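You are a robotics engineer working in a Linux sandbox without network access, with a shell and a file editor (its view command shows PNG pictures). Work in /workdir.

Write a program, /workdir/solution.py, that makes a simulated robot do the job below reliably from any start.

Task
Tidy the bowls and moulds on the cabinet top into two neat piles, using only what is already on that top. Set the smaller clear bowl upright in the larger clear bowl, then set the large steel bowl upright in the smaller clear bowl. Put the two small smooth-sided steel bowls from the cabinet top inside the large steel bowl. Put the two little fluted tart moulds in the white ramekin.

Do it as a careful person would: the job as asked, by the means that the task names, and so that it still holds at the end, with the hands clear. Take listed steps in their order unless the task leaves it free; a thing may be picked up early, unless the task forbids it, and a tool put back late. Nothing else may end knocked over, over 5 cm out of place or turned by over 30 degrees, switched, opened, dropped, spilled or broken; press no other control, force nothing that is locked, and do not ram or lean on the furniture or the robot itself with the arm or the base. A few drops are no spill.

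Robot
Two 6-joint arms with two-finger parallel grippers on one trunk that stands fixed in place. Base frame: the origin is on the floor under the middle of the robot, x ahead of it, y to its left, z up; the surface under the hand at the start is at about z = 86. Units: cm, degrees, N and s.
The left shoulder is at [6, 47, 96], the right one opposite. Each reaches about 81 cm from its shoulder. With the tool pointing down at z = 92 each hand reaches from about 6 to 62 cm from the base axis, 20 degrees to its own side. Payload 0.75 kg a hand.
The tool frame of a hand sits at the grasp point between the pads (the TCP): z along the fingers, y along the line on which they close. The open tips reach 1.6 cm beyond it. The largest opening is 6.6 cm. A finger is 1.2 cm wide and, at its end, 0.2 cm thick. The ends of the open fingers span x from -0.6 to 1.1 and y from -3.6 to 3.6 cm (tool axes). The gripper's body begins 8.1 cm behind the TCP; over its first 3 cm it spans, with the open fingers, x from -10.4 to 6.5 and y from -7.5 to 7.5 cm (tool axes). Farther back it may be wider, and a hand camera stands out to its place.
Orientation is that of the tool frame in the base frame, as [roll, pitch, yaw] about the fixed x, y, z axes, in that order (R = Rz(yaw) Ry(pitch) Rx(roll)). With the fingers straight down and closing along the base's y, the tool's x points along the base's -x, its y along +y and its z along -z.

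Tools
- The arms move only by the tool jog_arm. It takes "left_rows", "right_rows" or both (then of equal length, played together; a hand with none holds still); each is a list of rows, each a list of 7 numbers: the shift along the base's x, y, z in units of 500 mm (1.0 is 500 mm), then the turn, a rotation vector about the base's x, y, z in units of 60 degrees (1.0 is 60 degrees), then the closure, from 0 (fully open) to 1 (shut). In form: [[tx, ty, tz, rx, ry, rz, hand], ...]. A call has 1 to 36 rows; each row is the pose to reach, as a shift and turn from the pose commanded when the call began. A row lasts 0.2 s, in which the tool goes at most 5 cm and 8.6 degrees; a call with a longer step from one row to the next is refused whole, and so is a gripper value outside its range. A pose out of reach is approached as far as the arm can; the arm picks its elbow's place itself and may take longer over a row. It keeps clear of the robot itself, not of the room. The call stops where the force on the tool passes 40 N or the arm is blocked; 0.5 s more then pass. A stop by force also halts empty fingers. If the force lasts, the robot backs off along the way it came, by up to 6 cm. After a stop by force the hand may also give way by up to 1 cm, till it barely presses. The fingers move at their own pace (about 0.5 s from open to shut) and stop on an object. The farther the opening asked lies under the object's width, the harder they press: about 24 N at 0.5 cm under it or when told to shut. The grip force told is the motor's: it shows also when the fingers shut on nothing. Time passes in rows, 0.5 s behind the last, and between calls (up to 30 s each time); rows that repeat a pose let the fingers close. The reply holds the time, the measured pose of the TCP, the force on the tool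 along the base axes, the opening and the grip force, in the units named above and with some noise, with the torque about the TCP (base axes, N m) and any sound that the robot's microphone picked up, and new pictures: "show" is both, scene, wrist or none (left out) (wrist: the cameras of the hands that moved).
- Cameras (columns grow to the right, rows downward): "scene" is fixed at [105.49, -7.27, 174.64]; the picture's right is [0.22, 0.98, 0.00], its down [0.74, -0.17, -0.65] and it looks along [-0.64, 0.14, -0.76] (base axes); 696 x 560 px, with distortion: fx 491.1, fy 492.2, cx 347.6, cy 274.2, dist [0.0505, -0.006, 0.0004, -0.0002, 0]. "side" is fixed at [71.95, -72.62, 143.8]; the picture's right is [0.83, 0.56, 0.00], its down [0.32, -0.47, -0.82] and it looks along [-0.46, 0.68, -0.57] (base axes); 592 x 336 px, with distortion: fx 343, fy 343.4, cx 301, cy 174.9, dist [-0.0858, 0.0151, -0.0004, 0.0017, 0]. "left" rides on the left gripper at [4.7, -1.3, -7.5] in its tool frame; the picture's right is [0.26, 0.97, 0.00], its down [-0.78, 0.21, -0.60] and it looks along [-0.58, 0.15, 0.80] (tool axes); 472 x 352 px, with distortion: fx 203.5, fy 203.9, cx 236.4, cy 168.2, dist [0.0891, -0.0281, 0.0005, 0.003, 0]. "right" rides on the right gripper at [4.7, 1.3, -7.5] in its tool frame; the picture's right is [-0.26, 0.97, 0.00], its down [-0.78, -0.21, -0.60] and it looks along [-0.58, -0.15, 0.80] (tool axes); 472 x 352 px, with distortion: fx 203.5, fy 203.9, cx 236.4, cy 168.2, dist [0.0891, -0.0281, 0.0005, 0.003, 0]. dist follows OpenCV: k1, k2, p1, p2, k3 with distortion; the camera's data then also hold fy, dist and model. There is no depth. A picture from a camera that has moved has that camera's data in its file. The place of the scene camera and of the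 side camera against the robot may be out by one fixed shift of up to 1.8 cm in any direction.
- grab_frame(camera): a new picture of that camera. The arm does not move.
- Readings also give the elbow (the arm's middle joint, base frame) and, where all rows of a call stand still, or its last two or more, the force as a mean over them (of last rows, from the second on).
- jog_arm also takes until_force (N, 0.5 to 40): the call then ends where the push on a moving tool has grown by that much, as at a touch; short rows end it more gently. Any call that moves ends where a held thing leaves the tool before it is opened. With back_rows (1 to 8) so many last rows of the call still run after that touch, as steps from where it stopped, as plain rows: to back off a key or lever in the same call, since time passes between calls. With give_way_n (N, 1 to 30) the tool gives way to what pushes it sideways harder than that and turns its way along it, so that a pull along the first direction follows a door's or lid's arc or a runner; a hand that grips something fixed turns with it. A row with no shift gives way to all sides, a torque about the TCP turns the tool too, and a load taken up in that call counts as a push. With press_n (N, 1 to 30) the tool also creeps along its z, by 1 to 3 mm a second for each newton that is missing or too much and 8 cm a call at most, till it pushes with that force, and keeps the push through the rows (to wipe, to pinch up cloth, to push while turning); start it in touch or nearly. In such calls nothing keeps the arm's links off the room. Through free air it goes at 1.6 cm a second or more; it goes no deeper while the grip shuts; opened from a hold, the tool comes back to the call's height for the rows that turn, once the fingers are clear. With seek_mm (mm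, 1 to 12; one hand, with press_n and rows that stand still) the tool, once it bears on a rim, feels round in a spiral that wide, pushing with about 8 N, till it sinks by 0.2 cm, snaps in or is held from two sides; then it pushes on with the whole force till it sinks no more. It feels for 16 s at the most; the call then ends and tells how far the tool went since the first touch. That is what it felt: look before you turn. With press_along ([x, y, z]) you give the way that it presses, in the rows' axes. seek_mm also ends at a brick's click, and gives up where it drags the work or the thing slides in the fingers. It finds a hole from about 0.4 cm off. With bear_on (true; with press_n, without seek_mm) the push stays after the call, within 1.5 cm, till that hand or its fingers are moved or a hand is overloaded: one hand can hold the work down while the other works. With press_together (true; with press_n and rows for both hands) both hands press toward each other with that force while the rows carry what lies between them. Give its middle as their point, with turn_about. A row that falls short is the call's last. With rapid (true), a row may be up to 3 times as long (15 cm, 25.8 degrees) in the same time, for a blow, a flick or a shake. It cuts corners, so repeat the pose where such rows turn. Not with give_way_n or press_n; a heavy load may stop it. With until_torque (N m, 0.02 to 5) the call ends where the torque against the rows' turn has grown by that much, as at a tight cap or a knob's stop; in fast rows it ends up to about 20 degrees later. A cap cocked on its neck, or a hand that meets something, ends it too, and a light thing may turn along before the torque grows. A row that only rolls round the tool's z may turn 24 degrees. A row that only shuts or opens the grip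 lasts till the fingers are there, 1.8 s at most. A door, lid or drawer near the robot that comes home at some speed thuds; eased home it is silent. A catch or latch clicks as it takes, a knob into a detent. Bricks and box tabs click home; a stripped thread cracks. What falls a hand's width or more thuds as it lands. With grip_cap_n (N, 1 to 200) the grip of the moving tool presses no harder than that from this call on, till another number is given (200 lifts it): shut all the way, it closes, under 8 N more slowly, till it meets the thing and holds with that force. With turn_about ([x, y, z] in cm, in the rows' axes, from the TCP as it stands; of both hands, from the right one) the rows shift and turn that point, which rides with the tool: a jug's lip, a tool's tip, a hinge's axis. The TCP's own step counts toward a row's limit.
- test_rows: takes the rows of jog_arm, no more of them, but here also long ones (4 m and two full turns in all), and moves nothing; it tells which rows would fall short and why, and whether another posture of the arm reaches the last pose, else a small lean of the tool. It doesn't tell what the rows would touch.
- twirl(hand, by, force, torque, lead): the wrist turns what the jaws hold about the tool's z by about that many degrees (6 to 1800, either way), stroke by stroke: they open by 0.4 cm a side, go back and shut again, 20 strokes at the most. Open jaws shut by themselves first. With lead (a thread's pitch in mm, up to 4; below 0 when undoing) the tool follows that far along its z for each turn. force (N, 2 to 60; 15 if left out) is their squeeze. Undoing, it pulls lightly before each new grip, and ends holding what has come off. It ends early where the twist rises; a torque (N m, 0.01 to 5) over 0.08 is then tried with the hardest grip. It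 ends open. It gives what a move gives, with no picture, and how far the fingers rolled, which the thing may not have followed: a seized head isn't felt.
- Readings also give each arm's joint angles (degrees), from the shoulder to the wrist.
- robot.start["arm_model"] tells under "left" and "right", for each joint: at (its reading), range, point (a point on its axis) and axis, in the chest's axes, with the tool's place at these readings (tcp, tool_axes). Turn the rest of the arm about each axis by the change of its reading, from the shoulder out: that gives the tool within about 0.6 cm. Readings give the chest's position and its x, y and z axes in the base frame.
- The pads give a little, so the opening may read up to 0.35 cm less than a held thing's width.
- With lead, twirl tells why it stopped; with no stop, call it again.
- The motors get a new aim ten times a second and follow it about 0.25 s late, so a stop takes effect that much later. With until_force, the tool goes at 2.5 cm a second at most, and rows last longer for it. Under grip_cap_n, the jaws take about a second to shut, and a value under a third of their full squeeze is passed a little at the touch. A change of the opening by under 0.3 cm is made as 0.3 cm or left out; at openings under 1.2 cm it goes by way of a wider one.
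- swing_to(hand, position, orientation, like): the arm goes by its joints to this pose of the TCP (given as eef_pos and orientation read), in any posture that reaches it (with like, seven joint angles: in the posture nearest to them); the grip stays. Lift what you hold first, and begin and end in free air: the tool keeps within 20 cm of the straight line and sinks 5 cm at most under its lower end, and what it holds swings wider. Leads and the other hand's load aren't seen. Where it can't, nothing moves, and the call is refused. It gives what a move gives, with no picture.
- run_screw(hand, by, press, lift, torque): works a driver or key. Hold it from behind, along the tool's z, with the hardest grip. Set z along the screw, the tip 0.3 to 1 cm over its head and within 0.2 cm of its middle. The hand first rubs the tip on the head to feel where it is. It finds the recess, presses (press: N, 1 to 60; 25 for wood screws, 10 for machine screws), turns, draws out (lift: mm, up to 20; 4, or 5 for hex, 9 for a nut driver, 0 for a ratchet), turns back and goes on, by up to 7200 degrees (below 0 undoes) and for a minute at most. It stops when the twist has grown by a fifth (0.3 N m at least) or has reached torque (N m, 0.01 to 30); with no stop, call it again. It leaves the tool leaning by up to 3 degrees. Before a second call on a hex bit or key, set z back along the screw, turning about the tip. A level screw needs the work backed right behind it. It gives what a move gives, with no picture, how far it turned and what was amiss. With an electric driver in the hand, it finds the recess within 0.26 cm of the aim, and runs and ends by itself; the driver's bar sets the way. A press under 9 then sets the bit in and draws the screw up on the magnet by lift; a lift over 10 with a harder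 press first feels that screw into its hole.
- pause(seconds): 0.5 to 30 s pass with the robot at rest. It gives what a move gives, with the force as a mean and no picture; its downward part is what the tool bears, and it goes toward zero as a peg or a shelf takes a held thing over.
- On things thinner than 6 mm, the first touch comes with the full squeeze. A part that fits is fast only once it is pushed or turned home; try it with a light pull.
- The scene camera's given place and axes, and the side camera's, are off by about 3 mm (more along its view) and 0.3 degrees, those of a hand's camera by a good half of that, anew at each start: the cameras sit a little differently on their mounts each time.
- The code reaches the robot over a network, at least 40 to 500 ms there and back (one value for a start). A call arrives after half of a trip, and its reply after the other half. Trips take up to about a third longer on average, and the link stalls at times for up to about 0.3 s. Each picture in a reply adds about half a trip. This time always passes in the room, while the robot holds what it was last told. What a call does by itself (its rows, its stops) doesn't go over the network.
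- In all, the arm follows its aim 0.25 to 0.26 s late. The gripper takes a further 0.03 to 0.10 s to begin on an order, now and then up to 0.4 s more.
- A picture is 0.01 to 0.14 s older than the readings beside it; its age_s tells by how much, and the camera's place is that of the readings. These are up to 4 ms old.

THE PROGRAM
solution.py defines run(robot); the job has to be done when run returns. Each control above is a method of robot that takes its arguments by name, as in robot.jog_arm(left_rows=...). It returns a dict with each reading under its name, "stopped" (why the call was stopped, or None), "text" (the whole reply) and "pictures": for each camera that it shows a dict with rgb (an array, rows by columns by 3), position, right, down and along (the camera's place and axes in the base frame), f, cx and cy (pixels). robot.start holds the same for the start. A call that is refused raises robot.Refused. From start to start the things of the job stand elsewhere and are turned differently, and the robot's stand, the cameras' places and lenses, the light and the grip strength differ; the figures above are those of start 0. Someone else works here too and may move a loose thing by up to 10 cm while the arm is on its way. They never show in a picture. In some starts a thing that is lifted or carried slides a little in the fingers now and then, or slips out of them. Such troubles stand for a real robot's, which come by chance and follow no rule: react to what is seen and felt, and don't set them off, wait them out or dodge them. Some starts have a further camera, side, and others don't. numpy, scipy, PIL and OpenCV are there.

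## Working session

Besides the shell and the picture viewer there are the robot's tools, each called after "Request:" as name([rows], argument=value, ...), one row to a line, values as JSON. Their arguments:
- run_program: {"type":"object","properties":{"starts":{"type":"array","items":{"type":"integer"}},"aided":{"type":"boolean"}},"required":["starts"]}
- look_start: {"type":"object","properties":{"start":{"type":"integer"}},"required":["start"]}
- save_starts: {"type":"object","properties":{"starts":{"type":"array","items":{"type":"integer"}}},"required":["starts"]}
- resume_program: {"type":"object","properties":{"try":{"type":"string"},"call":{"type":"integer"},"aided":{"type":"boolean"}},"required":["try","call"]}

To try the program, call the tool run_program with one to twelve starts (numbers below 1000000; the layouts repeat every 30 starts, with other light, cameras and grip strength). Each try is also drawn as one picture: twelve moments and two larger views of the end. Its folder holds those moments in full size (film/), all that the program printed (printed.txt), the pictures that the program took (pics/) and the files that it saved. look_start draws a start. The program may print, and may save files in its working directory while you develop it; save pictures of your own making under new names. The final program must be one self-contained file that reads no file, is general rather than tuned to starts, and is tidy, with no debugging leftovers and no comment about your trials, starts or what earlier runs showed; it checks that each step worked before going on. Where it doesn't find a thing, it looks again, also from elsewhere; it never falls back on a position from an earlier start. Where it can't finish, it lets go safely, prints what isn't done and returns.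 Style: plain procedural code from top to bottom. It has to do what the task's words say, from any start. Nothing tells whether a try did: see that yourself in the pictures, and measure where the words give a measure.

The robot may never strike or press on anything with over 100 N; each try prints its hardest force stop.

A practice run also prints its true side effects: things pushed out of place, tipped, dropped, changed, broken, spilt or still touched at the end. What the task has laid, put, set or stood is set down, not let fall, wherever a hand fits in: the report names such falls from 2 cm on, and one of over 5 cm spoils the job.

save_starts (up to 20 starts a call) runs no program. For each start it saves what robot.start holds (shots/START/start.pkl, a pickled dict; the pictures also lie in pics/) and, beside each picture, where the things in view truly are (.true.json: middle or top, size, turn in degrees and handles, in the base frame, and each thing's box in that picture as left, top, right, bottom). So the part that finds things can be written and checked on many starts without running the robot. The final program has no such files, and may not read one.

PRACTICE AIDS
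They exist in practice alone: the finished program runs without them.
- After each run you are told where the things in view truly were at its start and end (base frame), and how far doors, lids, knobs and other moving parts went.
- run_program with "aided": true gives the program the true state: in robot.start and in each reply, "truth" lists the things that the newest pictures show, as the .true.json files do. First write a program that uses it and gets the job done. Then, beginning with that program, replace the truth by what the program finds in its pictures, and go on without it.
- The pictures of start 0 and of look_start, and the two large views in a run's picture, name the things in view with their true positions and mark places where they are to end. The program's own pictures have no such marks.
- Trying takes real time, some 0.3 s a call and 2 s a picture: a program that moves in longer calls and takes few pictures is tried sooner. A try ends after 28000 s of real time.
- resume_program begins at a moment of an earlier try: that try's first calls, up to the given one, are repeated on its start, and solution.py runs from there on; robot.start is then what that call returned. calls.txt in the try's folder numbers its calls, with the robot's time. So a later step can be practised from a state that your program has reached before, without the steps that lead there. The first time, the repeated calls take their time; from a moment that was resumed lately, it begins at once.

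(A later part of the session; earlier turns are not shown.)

Request:
run_program(starts=[60,64,65,69,73,75,86,91,63,66,67,80], aided=true)

```text
start 60: the program ran to its end; ended at 329 s after 201 calls; force stops 0; side effects: none; picture: runs/011_start60/film.png
truly, at the start (base frame, cm): clear bowl middle [54.0, 13.0, 89.4], turned 90.0 degrees; glass bowl top [53.0, -7.0, 86.4], turned 90.0 degrees; issue bowl middle [52.9, -29.1, 89.0], turned 111.0 degrees; glass bowl top [54.0, 13.0, 86.4], turned 90.0 degrees; small steel bowl middle [38.5, 11.9, 87.7], turned -70.0 degrees; store bowl top [52.9, -29.1, 86.4], turned 111.0 degrees; small steel bowl middle [38.5, 26.1, 87.7], turned -171.0 degrees; tart mould middle [33.5, -7.1, 87.4], turned 136.0 degrees; ramekin top [34.1, -20.4, 86.4], turned 107.0 degrees; tart mould middle [34.5, -37.7, 87.4], turned 106.0 degrees; ramekin middle [34.0, -20.2, 88.5], turned 107.0 degrees; clear bowl middle [53.0, -7.0, 90.0], turned 90.0 degrees; baking cabinet drawer five middle [44.9, -9.0, 71.1], slid to 0.0 (shut 0.0, open 36.8)
truly, at the end (base frame, cm): clear bowl middle [53.6, -7.2, 89.8], turned 78.0 degrees; issue bowl middle [54.0, -7.2, 89.8], turned 137.0 degrees; small steel bowl middle [53.9, -7.3, 88.9], turned -111.0 degrees; store bowl top [54.0, -7.2, 87.2], turned 137.0 degrees; small steel bowl middle [53.9, -7.1, 92.0], turned 160.0 degrees; tart mould middle [34.1, -20.5, 87.8], turned 132.0 degrees; ramekin top [34.1, -20.4, 86.4], turned 105.0 degrees; tart mould middle [34.2, -20.5, 89.5], turned 129.0 degrees; ramekin middle [34.0, -20.2, 88.5], turned 105.0 degrees; tea towel middle [57.1, -59.9, 86.1], its own corners [[74.8, -80.7, 86.1], [71.7, -38.5,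 86.1], [40.1, -39.8, 86.1], [43.2, -82.0, 86.2]], 100% lying open; baking cabinet drawer nine middle [44.9, -51.0, 71.1], slid to 0.0 (shut 0.0, open 36.8)
truly, parts that move: baking cabinet drawer five slides from 0 (shut) to 368 (open) mm: 0 at the start, 0 to 0 on the way, 0 at the end; baking cabinet drawer nine slides from 0 (shut) to 368 (open) mm: 0 at the start, 0 to 0 on the way, 0 at the end; baking cabinet drawer one slides from 0 (shut) to 368 (open) mm: 0 at the start, 0 to 0 on the way, 0 at the end

start 64: the program ran to its end; ended at 414 s after 266 calls; force stops 3, the hardest at 40 N; side effects: none; picture: runs/011_start64/film.png
truly, at the start (base frame, cm): clear bowl middle [65.0, 23.6, 89.4], turned -117.0 degrees; glass bowl top [66.4, -7.0, 86.4], turned 91.0 degrees; issue bowl middle [67.2, -27.9, 89.0], turned -124.0 degrees; glass bowl top [65.0, 23.6, 86.4], turned -117.0 degrees; small steel bowl middle [40.6, 5.3, 87.7], turned -66.0 degrees; store bowl top [67.2, -27.9, 86.4], turned -124.0 degrees; small steel bowl middle [44.3, 26.6, 87.7], turned -103.0 degrees; tart mould middle [46.6, -7.2, 87.4], turned -45.0 degrees; ramekin top [38.4, -18.2, 86.4], turned -24.0 degrees; tart mould middle [45.5, -30.9, 87.4], turned 20.0 degrees; ramekin middle [38.6, -18.3, 88.5], turned -24.0 degrees
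truly, at the end (base frame, cm): clear bowl middle [66.4, -6.8, 89.8], turned -154.0 degrees; glass bowl top [66.3, -7.0, 86.4], turned 90.0 degrees; issue bowl middle [66.7, -6.7, 89.8], turned -58.0 degrees; glass bowl top [66.4, -6.8, 86.8], turned -154.0 degrees; small steel bowl middle [66.8, -7.0, 88.9], turned -46.0 degrees; store bowl top [66.7, -6.7, 87.2], turned -58.0 degrees; small steel bowl middle [66.8, -7.1, 91.8], turned -106.0 degrees; tart mould middle [38.1, -18.1, 87.8], turned 156.0 degrees; ramekin top [38.1, -18.0, 86.4], turned -26.0 degrees; tart mould middle [38.1, -18.1, 89.3], turned 45.0 degrees; ramekin middle [38.3, -18.1, 88.5], turned -26.0 degrees
truly, parts that move: baking cabinet drawer one slides from 0 (shut) to 368 (open) mm: 0 at the start, 0 to 0 on the way, 0 at the end; baking cabinet drawer five slides from 0 (shut) to 368 (open) mm: 0 at the start, 0 to 0 on the way, 0 at the end; baking cabinet drawer six slides from 0 (shut) to 368 (open) mm: 0 at the start, 0 to 0 on the way, 0 at the end; baking cabinet drawer nine slides from 0 (shut) to 368 (open) mm: 0 at the start, 0 to 0 on the way, 0 at the end

start 65: the program ran to its end; ended at 302 s after 178 calls; force stops 0; side effects: none; picture: runs/011_start65/film.png
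truly, at the start (base frame, cm): clear bowl middle [64.5, 16.9, 89.4], turned -168.0 degrees; glass bowl top [59.9, -4.9, 86.4], turned 91.0 degrees; issue bowl middle [62.5, -26.1, 89.0], turned 176.0 degrees; glass bowl top [64.5, 16.9, 86.4], turned -168.0 degrees; small steel bowl middle [32.7, 3.1, 87.7], turned 6.0 degrees; store bowl top [62.5, -26.1, 86.4], turned 176.0 degrees; small steel bowl middle [38.4, 14.9, 87.7], turned 104.0 degrees; tart mould middle [32.7, -9.3, 87.4], turned -106.0 degrees; ramekin top [49.0, -24.5, 86.4], turned 74.0 degrees; tart mould middle [37.7, -34.1, 87.4], turned 111.0 degrees; ramekin middle [49.1, -24.3, 88.5], turned 74.0 degrees; clear bowl middle [59.9, -4.9, 90.0], turned 91.0 degrees; baking cabinet drawer five middle [44.9, -9.0, 71.1], slid to 0.0 (shut 0.0, open 36.8)
truly, at the end (base frame, cm): clear bowl middle [59.7, -5.6, 89.8], turned 137.0 degrees; glass bowl top [59.6, -5.8, 86.4], turned 93.0 degrees; issue bowl middle [59.3, -5.8, 89.8], turned -101.0 degrees; glass bowl top [59.7, -5.6, 86.8], turned 137.0 degrees; small steel bowl middle [59.6, -5.7, 88.9], turned 49.0 degrees; store bowl top [59.3, -5.8, 87.2], turned -101.0 degrees; small steel bowl middle [59.4, -5.6, 92.1], turned 96.0 degrees; tart mould middle [47.6, -25.4, 89.8], turned -130.0 degrees; ramekin top [47.7, -25.1, 86.4], turned 74.0 degrees; tart mould middle [47.7, -25.3, 87.8], turned 100.0 degrees; ramekin middle [47.7, -24.9, 88.5], turned 74.0 degrees; tea towel middle [57.1, -59.9, 86.1], its own corners [[74.8, -80.7, 86.1], [71.7, -38.5, 86.1], [40.1, -39.8, 86.1], [43.2, -82.0, 86.2]], 100% lying open; baking cabinet drawer nine middle [44.9, -51.0, 71.1], slid to 0.0 (shut 0.0, open 36.8)
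truly, parts that move: baking cabinet drawer five slides from 0 (shut) to 368 (open) mm: 0 at the start, 0 to 0 on the way, 0 at the end; baking cabinet drawer nine slides from 0 (shut) to 368 (open) mm: 0 at the start, 0 to 0 on the way, 0 at the end; baking cabinet drawer one slides from 0 (shut) to 368 (open) mm: 0 at the start, 0 to 0 on the way, 0 at the end; baking cabinet drawer six slides from 0 (shut) to 368 (open) mm: 0 at the start, 0 to 0 on the way, 0 at the end

start 69: the program ran to its end; ended at 433 s after 303 calls; force stops 0; side effects: none; picture: runs/011_start69/film.png
truly, at the start (base frame, cm): clear bowl middle [64.5, 20.7, 89.4], turned 137.0 degrees; glass bowl top [53.0, -7.0, 86.4], turned 90.0 degrees; issue bowl middle [49.9, -27.8, 89.0], turned 4.0 degrees; glass bowl top [64.5, 20.7, 86.4], turned 137.0 degrees; small steel bowl middle [37.7, 3.4, 87.7], turned -178.0 degrees; store bowl top [49.9, -27.8, 86.4], turned 4.0 degrees; small steel bowl middle [44.7, 15.2, 87.7], turned -63.0 degrees; tart mould middle [32.4, -6.1, 87.4], turned -46.0 degrees; ramekin top [32.9, -21.4, 86.4], turned -160.0 degrees; tart mould middle [33.9, -35.7, 87.4], turned -44.0 degrees; ramekin middle [32.7, -21.5, 88.5], turned -160.0 degrees; clear bowl middle [53.0, -7.0, 90.0], turned 90.0 degrees
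truly, at the end (base frame, cm): clear bowl middle [53.5, -7.0, 89.8], turned 77.0 degrees; issue bowl middle [53.7, -6.7, 89.8], turned -5.0 degrees; small steel bowl middle [53.7, -6.6, 88.9], turned 140.0 degrees; small steel bowl middle [54.0, -6.9, 92.0], turned -67.0 degrees; tart mould middle [33.0, -21.2, 89.3], turned -48.0 degrees; ramekin top [33.1, -21.0, 86.4], turned -160.0 degrees; tart mould middle [33.0, -21.2, 87.8], turned -52.0 degrees; ramekin middle [32.9, -21.1, 88.5], turned -160.0 degrees; tea towel middle [57.1, -59.9, 86.1], its own corners [[74.8, -80.7, 86.1], [71.7, -38.4, 86.1], [40.1, -39.7, 86.1], [43.2, -82.0, 86.2]], 100% lying open; baking cabinet drawer nine middle [44.9, -51.0, 71.1], slid to 0.0 (shut 0.0, open 36.8)
truly, parts that move: baking cabinet drawer nine slides from 0 (shut) to 368 (open) mm: 0 at the start, 0 to 0 on the way, 0 at the end; baking cabinet drawer one slides from 0 (shut) to 368 (open) mm: 0 at the start, 0 to 0 on the way, 0 at the end; baking cabinet drawer five slides from 0 (shut) to 368 (open) mm: 0 at the start, 0 to 0 on the way, 0 at the end; baking cabinet drawer six slides from 0 (shut) to 368 (open) mm: 0 at the start, 0 to 0 on the way, 0 at the end

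start 73: the program ran to its end; ended at 265 s after 199 calls; force stops 0; side effects: none; picture: runs/011_start73/film.png
truly, at the start (base frame, cm): clear bowl middle [68.9, 24.0, 89.4], turned -59.0 degrees; glass bowl top [57.5, 0.9, 86.4], turned -90.0 degrees; issue bowl middle [54.4, -19.2, 89.0], turned -7.0 degrees; glass bowl top [68.9, 24.0, 86.4], turned -59.0 degrees; small steel bowl middle [40.1, 19.3, 87.7], turned 119.0 degrees; store bowl top [54.4, -19.2, 86.4], turned -7.0 degrees; small steel bowl middle [38.8, 33.6, 87.7], turned 85.0 degrees; tart mould middle [41.2, 7.9, 87.4], turned -75.0 degrees; ramekin top [39.2, -11.3, 86.4], turned -152.0 degrees; tart mould middle [37.8, -29.4, 87.4], turned 3.0 degrees; ramekin middle [39.0, -11.4, 88.5], turned -152.0 degrees; clear bowl middle [57.5, 0.9, 90.0], turned -90.0 degrees
truly, at the end (base frame, cm): clear bowl middle [57.5, 0.8, 89.8], turned -120.0 degrees; glass bowl top [57.4, 0.9, 86.4], turned -89.0 degrees; issue bowl middle [57.7, 1.0, 89.8], turned -9.0 degrees; glass bowl top [57.5, 0.8, 86.8], turned -120.0 degrees; small steel bowl middle [57.7, 1.1, 88.9], turned 68.0 degrees; store bowl top [57.7, 1.0, 87.2], turned -9.0 degrees; small steel bowl middle [58.4, 1.2, 92.2], turned 48.0 degrees; tart mould middle [38.3, -11.4, 89.6], turned -61.0 degrees; ramekin top [38.4, -11.5, 86.4], turned -150.0 degrees; tart mould middle [38.4, -11.4, 87.8], turned 2.0 degrees; tea towel middle [62.1, -49.9, 86.1], its own corners [[79.8, -70.7, 86.1], [76.7, -28.5, 86.1], [45.1, -29.8, 86.1], [48.2, -72.0, 86.2]], 100% lying open; ramekin middle [38.2, -11.6, 88.5], turned -150.0 degrees
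truly, parts that move: baking cabinet drawer five slides from 0 (shut) to 368 (open) mm: 0 at the start, 0 to 0 on the way, 0 at the end; baking cabinet drawer one slides from 0 (shut) to 368 (open) mm: 0 at the start, 0 to 0 on the way, 0 at the end; baking cabinet drawer nine slides from 0 (shut) to 368 (open) mm: 0 at the start, 0 to 0 on the way, 0 at the end; baking cabinet drawer two slides from 0 (shut) to 368 (open) mm: 0 at the start, 0 to 0 on the way, 0 at the end; baking cabinet drawer ten slides from 0 (shut) to 368 (open) mm: 0 at the start, 0 to 0 on the way, 0 at the end

start 75: the program ran to its end; ended at 253 s after 202 calls; force stops 0; side effects: none; picture: runs/011_start75/film.png
truly, at the start (base frame, cm): clear bowl middle [71.8, 20.7, 89.4], turned 10.0 degrees; glass bowl top [58.0, -2.0, 86.4], turned 90.0 degrees; issue bowl middle [65.4, -21.9, 89.0], turned 177.0 degrees; glass bowl top [71.8, 20.7, 86.4], turned 10.0 degrees; small steel bowl middle [39.1, 7.4, 87.7], turned 88.0 degrees; store bowl top [65.4, -21.9, 86.4], turned 177.0 degrees; small steel bowl middle [37.7, 29.9, 87.7], turned -150.0 degrees; tart mould middle [42.1, -3.9, 87.4], turned 48.0 degrees; ramekin top [49.5, -24.5, 86.4], turned -43.0 degrees; tart mould middle [37.6, -28.1, 87.4], turned -118.0 degrees; ramekin middle [49.7, -24.6, 88.5], turned -43.0 degrees; clear bowl middle [58.0, -2.0, 90.0], turned 90.0 degrees
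truly, at the end (base frame, cm): clear bowl middle [58.0, -1.8, 89.8], turned 16.0 degrees; issue bowl middle [58.5, -1.9, 89.8], turned -175.0 degrees; glass bowl top [58.0, -1.8, 86.8], turned 16.0 degrees; small steel bowl middle [58.3, -1.7, 88.9], turned 117.0 degrees; store bowl top [58.5, -1.9, 87.2], turned -175.0 degrees; small steel bowl middle [58.3, -1.9, 92.0], turned -178.0 degrees; tart mould middle [49.3, -25.2, 89.3], turned 13.0 degrees; ramekin top [49.2, -25.0, 86.4], turned -47.0 degrees; ramekin middle [49.4, -25.2, 88.5], turned -47.0 degrees
truly, parts that move: baking cabinet drawer five slides from 0 (shut) to 368 (open) mm: 0 at the start, 0 to 0 on the way, 0 at the end; baking cabinet drawer one slides from 0 (shut) to 368 (open) mm: 0 at the start, 0 to 0 on the way, 0 at the end; baking cabinet drawer nine slides from 0 (shut) to 368 (open) mm: 0 at the start, 0 to 0 on the way, 0 at the end; baking cabinet drawer six slides from 0 (shut) to 368 (open) mm: 0 at the start, 0 to 0 on the way, 0 at the end; baking cabinet drawer two slides from 0 (shut) to 368 (open) mm: 0 at the start, 0 to 0 on the way, 0 at the end

start 86: the program ran to its end; ended at 315 s after 206 calls; force stops 0; side effects: none; picture: runs/011_start86/film.png
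truly, at the start (base frame, cm): clear bowl middle [63.3, 22.8, 89.4], turned -136.0 degrees; glass bowl top [53.0, -2.0, 86.4], turned 90.0 degrees; issue bowl middle [49.9, -20.8, 89.0], turned -178.0 degrees; glass bowl top [63.3, 22.8, 86.4], turned -136.0 degrees; small steel bowl middle [33.4, 19.6, 87.7], turned -125.0 degrees; store bowl top [49.9, -20.8, 86.4], turned -178.0 degrees; small steel bowl middle [33.7, 31.2, 87.7], turned -164.0 degrees; tart mould middle [32.2, -3.8, 87.4], turned 81.0 degrees; ramekin top [34.9, -22.4, 86.4], turned -2.0 degrees; tart mould middle [35.8, -42.0, 87.4], turned 149.0 degrees; ramekin middle [35.1, -22.4, 88.5], turned -2.0 degrees; clear bowl middle [53.0, -2.0, 90.0], turned 90.0 degrees; baking cabinet drawer five middle [44.9, -4.0, 71.1], slid to 0.0 (shut 0.0, open 36.8)
truly, at the end (base frame, cm): clear bowl middle [53.6, -2.0, 89.8], turned -125.0 degrees; glass bowl top [53.5, -1.7, 86.4], turned 96.0 degrees; issue bowl middle [53.4, -2.1, 89.8], turned -136.0 degrees; glass bowl top [53.6, -2.0, 86.8], turned -125.0 degrees; small steel bowl middle [53.5, -2.3, 88.9], turned -96.0 degrees; store bowl top [53.4, -2.1, 87.2], turned -136.0 degrees; small steel bowl middle [52.6, -2.4, 92.2], turned -159.0 degrees; tart mould middle [34.2, -22.5, 87.8], turned -94.0 degrees; ramekin top [34.3, -22.6, 86.4], turned -7.0 degrees; tart mould middle [34.1, -22.7, 89.6], turned -163.0 degrees; ramekin middle [34.5, -22.7, 88.5], turned -7.0 degrees; tea towel middle [57.1, -54.9, 86.1], its own corners [[74.8, -75.7, 86.1], [71.7, -33.5, 86.1], [40.1, -34.8, 86.1], [43.2, -77.0, 86.2]], 100% lying open; baking cabinet drawer nine middle [44.9, -46.0, 71.1], slid to 0.0 (shut 0.0, open 36.8)
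truly, parts that move: baking cabinet drawer five slides from 0 (shut) to 368 (open) mm: 0 at the start, 0 to 0 on the way, 0 at the end; baking cabinet drawer nine slides from 0 (shut) to 368 (open) mm: 0 at the start, 0 to 0 on the way, 0 at the end; baking cabinet drawer one slides from 0 (shut) to 368 (open) mm: 0 at the start, 0 to 0 on the way, 0 at the end; baking cabinet drawer six slides from 0 (shut) to 368 (open) mm: 0 at the start, 0 to 0 on the way, 0 at the end; baking cabinet drawer ten slides from 0 (shut) to 368 (open) mm: 0 at the start, 0 to 0 on the way, 0 at the end

start 91: the program ran to its end; ended at 309 s after 244 calls; force stops 0; side effects: none; picture: runs/011_start91/film.png
truly, at the start (base frame, cm): clear bowl middle [69.3, 17.8, 89.4], turned 172.0 degrees; glass bowl top [58.5, -4.6, 86.4], turned 6.0 degrees; issue bowl middle [66.3, -29.3, 89.0], turned -1.0 degrees; glass bowl top [69.3, 17.8, 86.4], turned 172.0 degrees; small steel bowl middle [41.0, 3.2, 87.7], turned 90.0 degrees; store bowl top [66.3, -29.3, 86.4], turned -1.0 degrees; small steel bowl middle [51.3, 14.6, 87.7], turned -2.0 degrees; tart mould middle [42.0, -6.0, 87.4], turned -56.0 degrees; ramekin top [40.1, -18.4, 86.4], turned -148.0 degrees; tart mould middle [40.0, -42.8, 87.4], turned -39.0 degrees; ramekin middle [39.9, -18.5, 88.5], turned -148.0 degrees; clear bowl middle [58.5, -4.6, 90.0], turned 6.0 degrees
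truly, at the end (base frame, cm): clear bowl middle [58.3, -4.8, 89.8], turned 129.0 degrees; issue bowl middle [58.3, -5.1, 89.8], turned 8.0 degrees; small steel bowl middle [58.6, -5.1, 88.9], turned 18.0 degrees; small steel bowl middle [57.7, -6.1, 92.2], turned -52.0 degrees; tart mould middle [40.0, -18.6, 87.8], turned -56.0 degrees; ramekin top [39.9, -18.6, 86.4], turned -148.0 degrees; tart mould middle [39.7, -18.8, 89.8], turned -34.0 degrees; ramekin middle [39.7, -18.7, 88.5], turned -148.0 degrees
truly, parts that move: baking cabinet drawer one slides from 0 (shut) to 368 (open) mm: 0 at the start, 0 to 0 on the way, 0 at the end; baking cabinet drawer five slides from 0 (shut) to 368 (open) mm: 0 at the start, 0 to 0 on the way, 0 at the end; baking cabinet drawer six slides from 0 (shut) to 368 (open) mm: 0 at the start, 0 to 0 on the way, 0 at the end; baking cabinet drawer nine slides from 0 (shut) to 368 (open) mm: 0 at the start, 0 to 0 on the way, 0 at the end

start 63: the program ran to its end; ended at 273 s after 190 calls; force stops 0; side effects: none; picture: runs/011_start63/film.png
truly, at the start (base frame, cm): clear bowl middle [56.4, 24.5, 89.4], turned -45.0 degrees; glass bowl top [54.7, -4.6, 86.4], turned -98.0 degrees; issue bowl middle [57.9, -25.1, 89.0], turned -89.0 degrees; glass bowl top [56.4, 24.5, 86.4], turned -45.0 degrees; small steel bowl middle [34.1, 14.3, 87.7], turned 145.0 degrees; store bowl top [57.9, -25.1, 86.4], turned -89.0 degrees; small steel bowl middle [37.4, 28.8, 87.7], turned -118.0 degrees; tart mould middle [36.4, -0.7, 87.4], turned 73.0 degrees; ramekin top [32.8, -12.3, 86.4], turned -82.0 degrees; tart mould middle [34.5, -33.1, 87.4], turned 145.0 degrees; ramekin middle [32.8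, -12.5, 88.5], turned -82.0 degrees; clear bowl middle [54.7, -4.6, 90.0], turned -98.0 degrees
truly, at the end (base frame, cm): clear bowl middle [54.9, -4.8, 89.8], turned -49.0 degrees; glass bowl top [54.6, -4.7, 86.4], turned -99.0 degrees; issue bowl middle [54.7, -5.1, 89.8], turned -91.0 degrees; glass bowl top [54.9, -4.8, 86.8], turned -49.0 degrees; small steel bowl middle [54.5, -4.9, 88.9], turned 133.0 degrees; store bowl top [54.7, -5.1, 87.2], turned -91.0 degrees; small steel bowl middle [54.6, -5.1, 92.0], turned -152.0 degrees; tart mould middle [33.1, -12.8, 87.8], turned -91.0 degrees; ramekin top [33.0, -12.8, 86.4], turned -78.0 degrees; tart mould middle [33.1, -12.7, 89.7], turned 6.0 degrees; tea towel middle [57.1, -54.9, 86.1], its own corners [[74.8, -75.7, 86.1], [71.7, -33.5, 86.1], [40.1, -34.8, 86.1], [43.2, -77.0, 86.2]], 100% lying open; ramekin middle [33.0, -13.0, 88.5], turned -78.0 degrees; baking cabinet drawer nine middle [44.9, -46.0, 71.1], slid to 0.0 (shut 0.0, open 36.8)
truly, parts that move: baking cabinet drawer nine slides from 0 (shut) to 368 (open) mm: 0 at the start, 0 to 0 on the way, 0 at the end; baking cabinet drawer one slides from 0 (shut) to 368 (open) mm: 0 at the start, 0 to 0 on the way, 0 at the end; baking cabinet drawer five slides from 0 (shut) to 368 (open) mm: 0 at the start, 0 to 0 on the way, 0 at the end; baking cabinet drawer six slides from 0 (shut) to 368 (open) mm: 0 at the start, 0 to 0 on the way, 0 at the end; baking cabinet drawer ten slides from 0 (shut) to 368 (open) mm: 0 at the start, 0 to 0 on the way, 0 at the end

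start 66: the program ran to its end; ended at 368 s after 223 calls; force stops 0; side effects: none; picture: runs/011_start66/film.png
truly, at the start (base frame, cm): clear bowl middle [53.5, 30.6, 89.4], turned -14.0 degrees; glass bowl top [53.0, 3.0, 86.4], turned 90.0 degrees; issue bowl middle [58.2, -18.4, 89.0], turned -85.0 degrees; glass bowl top [53.5, 30.6, 86.4], turned -14.0 degrees; small steel bowl middle [34.4, 13.7, 87.7], turned -117.0 degrees; store bowl top [58.2, -18.4, 86.4], turned -85.0 degrees; small steel bowl middle [36.0, 38.0, 87.7], turned -39.0 degrees; tart mould middle [32.2, -0.3, 87.4], turned 81.0 degrees; ramekin top [36.3, -11.0, 86.4], turned -79.0 degrees; tart mould middle [44.0, -24.3, 87.4], turned 25.0 degrees; ramekin middle [36.3, -11.2, 88.5], turned -79.0 degrees; clear bowl middle [53.0, 3.0, 90.0], turned 90.0 degrees
truly, at the end (base frame, cm): clear bowl middle [53.0, 2.8, 89.8], turned -42.0 degrees; glass bowl top [53.0, 3.0, 86.4], turned 90.0 degrees; issue bowl middle [53.3, 3.1, 89.8], turned -76.0 degrees; glass bowl top [53.0, 2.8, 86.8], turned -42.0 degrees; small steel bowl middle [53.4, 3.0, 88.9], turned -75.0 degrees; store bowl top [53.3, 3.1, 87.2], turned -76.0 degrees; small steel bowl middle [53.3, 3.1, 92.0], turned -74.0 degrees; tart mould middle [36.0, -11.3, 87.8], turned 55.0 degrees; ramekin top [36.1, -11.3, 86.4], turned -79.0 degrees; tart mould middle [36.0, -11.3, 89.3], turned -142.0 degrees; tea towel middle [57.1, -49.9, 86.1], its own corners [[74.8, -70.7, 86.1], [71.7, -28.5, 86.1], [40.1, -29.8, 86.1], [43.2, -72.0, 86.2]], 100% lying open; ramekin middle [36.1, -11.5, 88.5], turned -79.0 degrees; baking cabinet drawer nine middle [44.9, -41.0, 71.1], slid to 0.0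 (shut 0.0, open 36.8)
truly, parts that move: baking cabinet drawer one slides from 0 (shut) to 368 (open) mm: 0 at the start, 0 to 0 on the way, 0 at the end; baking cabinet drawer nine slides from 0 (shut) to 368 (open) mm: 0 at the start, 0 to 0 on the way, 0 at the end; baking cabinet drawer five slides from 0 (shut) to 368 (open) mm: 0 at the start, 0 to 0 on the way, 0 at the end; baking cabinet drawer two slides from 0 (shut) to 368 (open) mm: 0 at the start, 0 to 0 on the way, 0 at the end; baking cabinet drawer six slides from 0 (shut) to 368 (open) mm: 0 at the start, 0 to 0 on the way, 0 at the end

start 67: the program ran to its end; ended at 247 s after 200 calls; force stops 0; side effects: none; picture: runs/011_start67/film.png
truly, at the start (base frame, cm): clear bowl middle [59.5, 31.0, 89.4], turned -28.0 degrees; glass bowl top [53.0, -2.0, 86.4], turned 90.0 degrees; issue bowl middle [59.7, -22.3, 89.0], turned -143.0 degrees; glass bowl top [59.5, 31.0, 86.4], turned -28.0 degrees; small steel bowl middle [35.0, 10.3, 87.7], turned 117.0 degrees; store bowl top [59.7, -22.3, 86.4], turned -143.0 degrees; small steel bowl middle [40.4, 27.6, 87.7], turned 26.0 degrees; tart mould middle [33.6, -2.4, 87.4], turned -41.0 degrees; ramekin top [36.1, -23.1, 86.4], turned 154.0 degrees; tart mould middle [34.8, -36.1, 87.4], turned 173.0 degrees; ramekin middle [35.9, -23.0, 88.5], turned 154.0 degrees; clear bowl middle [53.0, -2.0, 90.0], turned 90.0 degrees; baking cabinet drawer five middle [44.9, -4.0, 71.1], slid to 0.0 (shut 0.0, open 36.8)
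truly, at the end (base frame, cm): clear bowl middle [53.4, -2.2, 89.8], turned -55.0 degrees; glass bowl top [53.5, -2.0, 86.4], turned 86.0 degrees; issue bowl middle [53.8, -2.2, 89.8], turned -133.0 degrees; glass bowl top [53.4, -2.2, 86.8], turned -55.0 degrees; small steel bowl middle [53.9, -2.1, 88.9], turned 67.0 degrees; store bowl top [53.8, -2.2, 87.2], turned -133.0 degrees; small steel bowl middle [54.5, -2.7, 92.1], turned -2.0 degrees; tart mould middle [36.1, -22.6, 89.3], turned -70.0 degrees; ramekin top [35.9, -22.7, 86.4], turned 151.0 degrees; ramekin middle [35.8, -22.6, 88.5], turned 151.0 degrees; tea towel middle [57.1, -54.9, 86.1], its own corners [[74.8, -75.7, 86.1], [71.7, -33.5, 86.1], [40.1, -34.8, 86.1], [43.2, -77.0, 86.2]], 100% lying open; baking cabinet drawer nine middle [44.9, -46.0, 71.1], slid to 0.0 (shut 0.0, open 36.8)
truly, parts that move: baking cabinet drawer five slides from 0 (shut) to 368 (open) mm: 0 at the start, 0 to 0 on the way, 0 at the end; baking cabinet drawer nine slides from 0 (shut) to 368 (open) mm: 0 at the start, 0 to 0 on the way, 0 at the end; baking cabinet drawer one slides from 0 (shut) to 368 (open) mm: 0 at the start, 0 to 0 on the way, 0 at the end

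start 80: the program ran to its end; ended at 308 s after 238 calls; force stops 0; side effects: none; picture: runs/011_start80/film.png
truly, at the start (base frame, cm): clear bowl middle [63.0, 37.8, 89.4], turned 124.0 degrees; glass bowl top [65.1, 9.3, 86.4], turned 123.0 degrees; issue bowl middle [58.6, -15.3, 89.0], turned -79.0 degrees; glass bowl top [63.0, 37.8, 86.4], turned 124.0 degrees; small steel bowl middle [33.9, 21.8, 87.7], turned -19.0 degrees; store bowl top [58.6, -15.3, 86.4], turned -79.0 degrees; small steel bowl middle [34.8, 35.0, 87.7], turned 120.0 degrees; tart mould middle [33.2, 5.3, 87.4], turned 166.0 degrees; ramekin top [44.0, 1.1, 86.4], turned 77.0 degrees; tart mould middle [37.9, -19.0, 87.4], turned -115.0 degrees; ramekin middle [44.0, 1.3, 88.5], turned 77.0 degrees
truly, at the end (base frame, cm): clear bowl middle [65.2, 9.8, 89.8], turned 70.0 degrees; issue bowl middle [65.0, 9.6, 89.8], turned -37.0 degrees; small steel bowl middle [65.2, 9.3, 88.9], turned -56.0 degrees; small steel bowl middle [65.0, 9.7, 92.1], turned 121.0 degrees; tart mould middle [43.9, 0.3, 87.8], turned -163.0 degrees; ramekin top [43.8, 0.1, 86.4], turned 77.0 degrees; tart mould middle [43.9, 0.3, 89.3], turned -102.0 degrees; tea towel middle [57.1, -44.9, 86.1], its own corners [[74.8, -65.7, 86.1], [71.7, -23.5, 86.1], [40.1, -24.8, 86.1], [43.2, -67.0, 86.2]], 100% lying open; baking cabinet drawer one middle [44.9, 48.0, 71.1], slid to 0.0 (shut 0.0, open 36.8)
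truly, parts that move: baking cabinet drawer one slides from 0 (shut) to 368 (open) mm: 0 at the start, 0 to 0 on the way, 0 at the end; baking cabinet drawer five slides from 0 (shut) to 368 (open) mm: 0 at the start, 0 to 0 on the way, 0 at the end; baking cabinet drawer nine slides from 0 (shut) to 368 (open) mm: 0 at the start, 0 to 0 on the way, 0 at the end; baking cabinet drawer six slides from 0 (shut) to 368 (open) mm: 0 at the start, 0 to 0 on the way, 0 at the end; baking cabinet drawer two slides from 0 (shut) to 368 (open) mm: 0 at the start, 0 to 0 on the way, 0 at the end
```

```bash
cd /workdir && export OMP_NUM_THREADS=1 OPENBLAS_NUM_THREADS=1; for d in runs/011_*; do echo -n "$d: "; cat $d/printed.txt; echo; done; cat an.py | head -60; python3 an.py 011
```

```text
runs/011_start60: 
runs/011_start63: 
runs/011_start64: 
runs/011_start65: 
runs/011_start66: 
runs/011_start67: 
runs/011_start69: 
runs/011_start73: 
runs/011_start75: 
runs/011_start80: 
runs/011_start86: 
runs/011_start91: 
from tr import *
def offset(L):
    e=[e for e in L if 'overlook' in e['tag']][0];T=[x for x in L if x['T']][0]
    D=[(s[0]['at']-foot(nearest(T,s[0]['kind'],s[0]['at']))) for s in e['stacks'] if s[0]['found']]
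    return np.median(D,0),np.array(D)
def armat(e,side): return dict(e['arms'][side],joints=joints(new_arm(side),readpose(e,side)[None])[0],width=e[side+'_opening'])
def held(e,side,grip=None,err=None):
    arm=armat(e,side)
    if grip is not None: arm['grip']=grip
    if err is not None: arm['error']=err
    P=held_pose(arm);k=arm['held'][0]['kind'];c=apply(P,rim(k)[1]/2*UP[None])[0]
    return k,c,np.degrees(np.arccos(P[2,2])),hand_pose(arm)
def summary(run):
    L=load(run);off,D=offset(L);print(run,'off',off[:2],'spread %.2f'%length(D-off).max())
    line=''
    for i,e in enumerate(L):
        for n in e['notes']:
            if n['f']=='plan_step' and n['r']:
                if line: print(line)
                side=n['r']['arm']['side'];line=f" {e['n']} {n['before'][1][0]['kind']} {side[0]}{'*' if n['r']['spot'] is not None else ''}";plan=n['r']
            if n['f']=='measure_grip' and n['by']!='let_go':
                p=L[i-1];g=n['r'][1] if n['r'] else n['after'][1]['grip']
                k,c,tl,H=held(p,side,g);t=nearest(p,k,c-off);d=c-off-t['centre']
                line+=f" g{length(d[:2]):.1f},{d[2]:.1f},{tl:.0f}({t['tilt']})"+(f"s{n['r'][0]:.0f}" if n['r'] else '')
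            if n['by']=='let_go': line+=f" {n['f'][0]}{n['r'][0]:.0f}"
            if n['by']=='join_pile' and n['f'] in('best_near','locate'): line+=f" {'in' if n['f'][0]=='b' else 'out'}{n['r'][0]:.0f}"
            if n['f'] in('pick_up','put_down','lower','carry') and not n['r']: line+=f" !{n['f']}"
        if e['stopped']: line+=f" STOP{e['n']}"
        if e['tag'].endswith('let_go/set_fingers'):
            p=L[i-1];k,c,tl,H=held(p,side);t=nearest(p,k,c-off);base=[b for b in p['T'] if b['kind']==('ramekin' if k=='mould' else 'big')][0]
            u=np.subtract(t['centre'],H[:3,3]-off)[:2];u/=length(u);R=np.array([u,[-u[1],u[0]]])
            t2=min([x for x in L[min(i+4,len(L)-1)]['T'] if x['kind']==k],key=lambda x:length(np.subtract(x['centre'],t['centre'])))
            line+=f" | {R@np.subtract(t['centre'],base['centre'])[:2]}t{t['tilt']} f{t['centre'][2]-t2['centre'][2]:.1f} t{t2['tilt']}".replace('[ ','[').replace('  ',' ')
    print(line)
if __name__=='__main__':
    np.set_printoptions(precision=1)
    for g in sys.argv[1:]:
        for r in sorted(glob.glob('runs/'+g+'*')): summary(r)
runs/011_start60 off [-0.4  0.4] spread 0.24
 14 mid l g0.9,-0.0,1(1)s17 g1.0,0.1,15(15)s14 | [-0.2 -0.3]t15 f1.5 t0 m-0 b12 in11 out-inf
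 48 steel r g0.5,-0.4,2(4)s22 g0.6,-0.3,5(5)s24 | [0.7 -0.4]t2 f0.1 t0 m9 b30 in19 out-inf
 81 cup r g0.5,0.2,5(3)s10 g0.4,-0.0,11(12)s5 | [-0.1 -0.8]t11 f0.6 t0 m8 b10 out-inf
 115 cup l g0.5,-0.0,1(2)s17 g0.6,0.0,1(5)s6 | [0. 0.4]t9 f0.0 t10 m0 b3 out-inf
 144 mould r g0.2,-0.1,5(1)s15 g0.2,-0.3,25(24)s13 | [-0.3 -0.3]t22 f0.7 t0 m-6 b9 out-inf
 172 mould r g0.7,-0.3,6(3)s6 g0.5,-0.3,5(8)s4 | [0.4 0.8]t11 f0.5 t24 m-6 b-3 out-inf
runs/011_start63 off [-0.5  1. ] spread 0.40
 14 mid l g0.6,-0.1,3(3)s16 g0.7,0.2,12(14)s13 | [-0.5 0. ]t14 f0.9 t0 m-5 b15 in15 out-inf
 44 steel r g0.5,-0.2,2(3)s24 g0.2,-0.1,10(10)s21 | [1. -0.2]t11 f0.8 t0 m8 b33 in19 out-inf
 77 cup r g0.2,0.0,5(3)s9 g0.1,0.2,9(11)s4 | [-0.2 -0.5]t12 f0.5 t0 m7 b9 out-inf
 108 cup l g0.3,-0.1,2(4)s17 g0.1,0.1,3(7)s5 | [0.5 0.1]t9 f0.2 t9 m1 b1 out-inf
 135 mould r g0.2,-0.1,4(1)s15 g0.4,-0.2,21(22)s3 | [-0.2 -0.1]t26 f0.9 t0 m-5 b7 out-inf
 163 mould r g0.1,-0.1,1(1)s9 g0.3,-0.0,6(5)s5 | [-0.1 -0.1]t8 f0.3 t16 m-6 b1 out-inf
runs/011_start64 off [ 0.4 -1. ] spread 0.31
 14 mid l* g0.3,0.2,2(4)s14 g0.2,0.2,1(2)s10 | [-20.3  5.5]t1 f0.1 t0 m1 b9
 40 mid r g1.0,-0.5,3(2)s8 STOP52 STOP53 STOP54 !carry g0.8,-0.4,18(17)s9 | [-0.3 -0.3]t18 f1.8 t0 m-5 b10 in9 out-inf
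 75 steel r g0.6,-0.2,3(5)s22 g0.8,-0.3,17(20)s11 | [0.6 0.2]t18 f1.3 t0 m-4 b30 in23 out-inf
 109 cup r g0.4,-0.4,5(3)s12 g0.5,0.1,18(19)s5 | [0.1 -0.2]t18 f2.6 t0 m-5 b-1 out-inf
 143 cup l* g0.3,-0.3,2(2)s19 g0.1,-0.4,3(4)s16 | [-26.1 -11.5]t4 f0.2 t0 m0 b22
 173 cup r g0.5,-0.3,5(1)s17 g0.7,-0.0,6(13)s8 | [-0.2 -0.4]t15 f0.7 t25 m-1 b1 out-inf
 207 mould r g0.3,-0.2,5(1)s19 g0.6,-0.2,23(23)s3 | [0.1 -0.1]t22 f0.9 t0 m-5 b10 out-inf
 236 mould r g0.7,0.2,0(3)s-3 g0.6,0.5,8(10)s1 | [0.1 -0.3]t7 f0.1 t7 m-8 b10 out-inf
runs/011_start65 off [ 0.1 -1.7] spread 0.58
 13 mid l g0.3,0.0,3(6)s11 g0.5,0.1,16(18)s6 | [-0.3 0.2]t18 f1.1 t0 m-5 b5 in4 out-inf
 41 steel r g1.5,-0.5,1(1)s10 g1.9,-0.4,9(11)s5 | [0. 0.2]t13 f0.8 t0 m-10 b23 in12 out-inf
 69 cup r g0.3,-0.8,2(2)s12 g0.3,-1.0,16(17)s10 | [0.9 -0.2]t19 f1.6 t0 m5 b5 out-inf
 99 cup r g0.5,0.1,6(9)s13 g0.2,0.0,4(6)s2 | [0.2 0.3]t6 f0.1 t11 m-5 b7 out-inf
 126 mould r g0.3,0.1,1(1)s16 g0.2,-0.1,28(29)s3 | [-0.3 -0.5]t27 f0.9 t0 m-5 b5 out-inf
 152 mould r g0.5,-0.0,4(7)s7 g0.5,-0.1,6(2)s3 | [0. -0.7]t5 f0.6 t24 m-9 b-3 out-inf
runs/011_start66 off [-1.2  0.1] spread 0.38
 14 mid l g0.7,0.2,3(3)s16 g0.4,0.0,9(10)s9 | [0.2 -0. ]t11 f1.4 t0 m2 b11 in12 out-inf
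 47 steel r g0.3,1.9,6(4)s15 STOP61 !carry !put_down !put_down | [10.1 -19.5]t0 f0.0 t0 m-10 b-12 in-10 out18
 73 steel r g0.5,-0.2,3(4)s16 g0.4,-0.2,11(10)s17 | [0.1 -0.1]t10 f0.6 t0 m12 b24 in16 out-inf
 105 cup l g0.3,-0.1,2(2)s20 g0.1,-0.1,9(12)s2 | [0.6 -0.1]t10 f0.5 t0 m-1 b6 out-inf
 134 cup l g0.2,-0.0,1(2)s19 g0.2,0.1,2(4)s2 | [0.2 0.4]t2 f0.2 t16 m-5 b-2 out-inf
 166 mould r g0.4,-0.2,3(1)s14 g0.2,-0.2,24(26)s1 | [-0.3 0.1]t26 f0.8 t0 m-5 b7 out-inf
 195 mould r g0.4,-0.1,3(2)s7 g0.2,-0.1,10(8)s5 | [-0.  0.1]t5 f0.5 t1 m-6 b4 out-inf
runs/011_start67 off [-0.9 -0. ] spread 0.52
 14 mid l g1.4,-0.4,1(3)s2 g1.1,-0.5,12(10)s-4 | [0.4 -0.7]t9 f1.5 t0 m-7 b0 in0 out-inf
 44 steel r g0.8,-0.3,2(2)s19 g0.5,-0.1,8(7)s-0 | [0.1 0.5]t10 f0.6 t0 m-1 b23 in11 out-inf
 77 cup r g0.1,-0.3,2(3)s15 g0.2,-0.2,12(10)s11 | [0.8 -0.2]t12 f0.9 t0 m-5 b6 out-inf
 108 cup l g0.5,-0.1,1(6)s12 g0.6,0.1,0(6)s5 | [1.1 1.1]t7 f0.3 t10 m-7 b4 out-inf
 139 mould r g0.4,-0.3,3(1)s7 g0.4,-0.3,23(22)s6 | [-0.3 0.4]t22 f0.9 t0 m-5 b9 out-inf
 169 mould r g0.2,-0.0,2(2)s12 g0.4,-0.0,2(5)s20 | [0.4 0.1]t5 f1.0 t9 m-10 b8 out-inf
runs/011_start69 off [ 0.3 -0. ] spread 0.26
 14 mid l g0.5,-0.1,3(1)s18 g0.5,-0.1,14(14)s9 | [-0.5 0.2]t15 f1.0 t0 m-10 b16 in15 out-inf
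 48 steel r g0.8,-0.4,2(4)s13 g0.8,-0.3,11(11)s22 | [1. 0.1]t6 f0.3 t0 m3 b35 in24 out-inf
 83 cup r !pick_up
 92 cup r g0.6,-0.4,1(2)s21 g0.4,-0.4,10(12)s10 | [0.7 0.6]t8 f0.4 t0 m-5 b9 out-inf
 123 cup l STOP133 !put_down !put_down | [-23.6 -2.1]t0 f0.0 t0 m-14 b-3 out6
 149 cup l !pick_up
 162 cup l g0.1,-0.1,2(2)s19 g0.0,-0.0,2(5)s8 | [-0.6 0.8]t8 f1.4 t13 m-5 b2 out-inf
 196 mould r g0.7,0.0,2(2)s9 g0.5,-0.1,27(28)s6 | [-0.3 0.1]t30 f0.8 t0 m-5 b5 out-inf
 225 mould r !pick_up
 237 mould r !pick_up
 250 mould r g0.2,0.4,3(4)s21 STOP264 !carry !put_down !put_down | [0.3 0.1]t0 f0.0 t0 m-14 b-15 out13
 276 mould r g0.4,-0.1,0(3)s-0 g0.2,0.2,5(7)s11 | [-0. -0.1]t7 f0.5 t10 m-8 b3 out-inf
runs/011_start73 off [-1.1 -0.3] spread 0.34
 14 mid l g0.7,-0.1,2(3)s19 g0.9,-0.1,9(11)s3 | [-0.9 0.1]t15 f0.9 t0 m-5 b1 in2 out-inf
 49 steel r g0.8,-0.1,1(2)s15 g1.0,-0.2,10(11)s10 | [0.4 -0.1]t13 f0.9 t0 m2 b21 in11 out-inf
 80 cup l g0.3,-0.0,5(4)s18 g0.7,-0.1,14(16)s8 | [-0.3 0.6]t20 f1.4 t0 m4 b3 out-inf
 111 cup l g0.6,-0.1,3(8)s16 g0.8,-0.1,2(6)s6 | [-0.7 1. ]t10 f0.4 t11 m-5 b2 out-inf
 141 mould r g0.3,-0.2,3(3)s11 g0.4,-0.3,29(28)s10 | [0.1 -0.1]t25 f0.7 t0 m-4 b6 out-inf
 169 mould r g0.2,-0.4,1(2)s0 g0.1,-0.2,3(5)s7 | [0.3 0.3]t8 f-0.7 t20 m-9 b-5 out-inf
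runs/011_start75 off [ 0.3 -0.6] spread 0.36
 14 mid l g0.4,-0.1,1(2)s10 g0.3,0.0,16(18)s9 | [-0.4 -0.6]t19 f1.2 t0 m-1 b6 in4 out-inf
 46 steel r g0.7,-0.2,1(2)s14 g0.8,-0.1,9(9)s16 | [0.6 0.2]t8 f0.5 t0 m4 b29 in16 out-inf
 77 cup r g0.3,0.2,5(3)s16 g0.5,0.5,14(16)s5 | [-0.6 -0.3]t17 f0.7 t0 m7 b5 m6 b4 out-inf
 116 cup l g0.7,-0.1,1(4)s12 g0.7,-0.2,1(7)s4 | [-0.1 0.3]t11 f0.5 t12 m1 b4 out-inf
 143 mould r g0.3,-0.2,0(1)s9 g0.2,-0.4,21(21)s4 | [-0.4 -0.1]t24 f0.7 t0 m-6 b4 out-inf
 170 mould r g0.3,-0.0,5(3)s12 g0.1,-0.0,6(7)s8 | [-0. -0.1]t7 f1.7 t11 m-10 b8 out-inf
runs/011_start80 off [-1.   0.7] spread 0.34
 14 mid l !pick_up
 23 mid l g0.6,0.0,1(1)s11 g0.4,0.0,15(15)s15 | [-0.2 0.7]t11 f0.7 t0 m-10 b10 in9 out-inf
 52 steel r* g0.4,-0.1,5(4)s25 g0.3,-0.0,2(2)s22 | [-25.3 -11.5]t1 f0.4 t0 m-4 b27
 79 steel l g0.6,-0.1,4(3)s18 g0.5,-0.2,9(8)s19 | [-0.1 0.1]t6 f0.7 t0 m6 b30 in25 out-inf
 113 cup l g0.4,-0.1,6(2)s20 g0.6,-0.2,14(17)s9 | [0.6 -0.1]t21 f1.0 t0 m2 b1 out-inf
 144 cup l g0.4,0.5,7(17)s8 g0.6,0.3,1(10)s7 | [-0.6 -0.4]t9 f0.3 t2 m-10 b6 out-inf
 174 mould l g0.2,-0.4,5(1)s13 g0.2,-0.5,27(27)s5 | [-0.4 -0.4]t25 f1.8 t0 m-7 b10 out-inf
 209 mould r g0.3,-0.2,3(2)s14 g0.5,-0.2,5(7)s-5 | [-0.1 -0.3]t5 f0.4 t12 m-7 b-1 out-inf
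runs/011_start86 off [-0.2  1.9] spread 0.43
 14 mid l g0.5,-0.2,7(9)s8 g0.7,0.8,17(18)s8 | [-0.2 -0.2]t12 f0.8 t0 m5 b14 in12 out-inf
 51 steel r g0.4,-0.2,2(1)s31 g0.4,-0.1,5(5)s7 | [-0.4 -0.5]t8 f0.9 t0 m-8 b20 in25 out-inf
 83 cup l g0.4,-0.4,2(1)s14 g0.2,-0.3,12(12)s3 | [-0.3 -0.4]t15 f1.2 t0 m-4 b6 out-inf
 113 cup l g0.5,-0.1,5(2)s11 g0.6,0.0,2(3)s-1 | [-1.6 0.2]t6 f0.4 t20 m-8 b-0 out-inf
 151 mould r g0.2,-0.2,3(2)s10 g0.7,-0.0,22(22)s5 | [0.2 -0.4]t25 f0.7 t0 m-5 b6 out-inf
 180 mould r g0.6,-0.3,2(1)s11 g0.1,-0.2,7(7)s7 | [-0.2 0.4]t6 f0.2 t23 m-8 b-3 out-inf
runs/011_start91 off [0.8 1.1] spread 0.40
 14 mid l !pick_up
 27 mid l g0.2,-0.2,0(1)s22 g0.5,-0.2,16(16)s5 | [-0.4 0.5]t18 f1.1 t0 m-2 b12 in12 out-inf
 59 steel r g0.6,-0.1,5(5)s20 g0.8,-0.1,9(8)s19 | [0.2 -0.2]t10 f0.5 t0 m4 b21 in22 out-inf
 92 cup r g0.3,-0.0,1(1)s16 g0.1,-0.0,11(13)s3 | [0.5 0. ]t16 f0.9 t0 m-5 b7 out-inf
 122 cup l* g0.5,-0.1,2(1)s32 g0.5,-0.5,1(2)s24 | [-17.7  2.2]t2 f0.6 t0 m-5 b21
 150 cup r g0.2,-0.0,1(1)s15 g0.0,0.0,4(4)s3 | [-0.2 -0.9]t3 f0.3 t8 m-7 b-1 out-inf
 182 mould r g0.3,0.2,3(2)s9 g0.1,-0.3,26(25)s4 | [0. 0.1]t22 f1.0 t0 m-6 b5 out-inf
 211 mould r g0.1,0.0,2(4)s4 g0.1,-0.0,2(5)s2 | [0.4 0.3]t3 f0.7 t25 m-7 b-0 out-inf
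```

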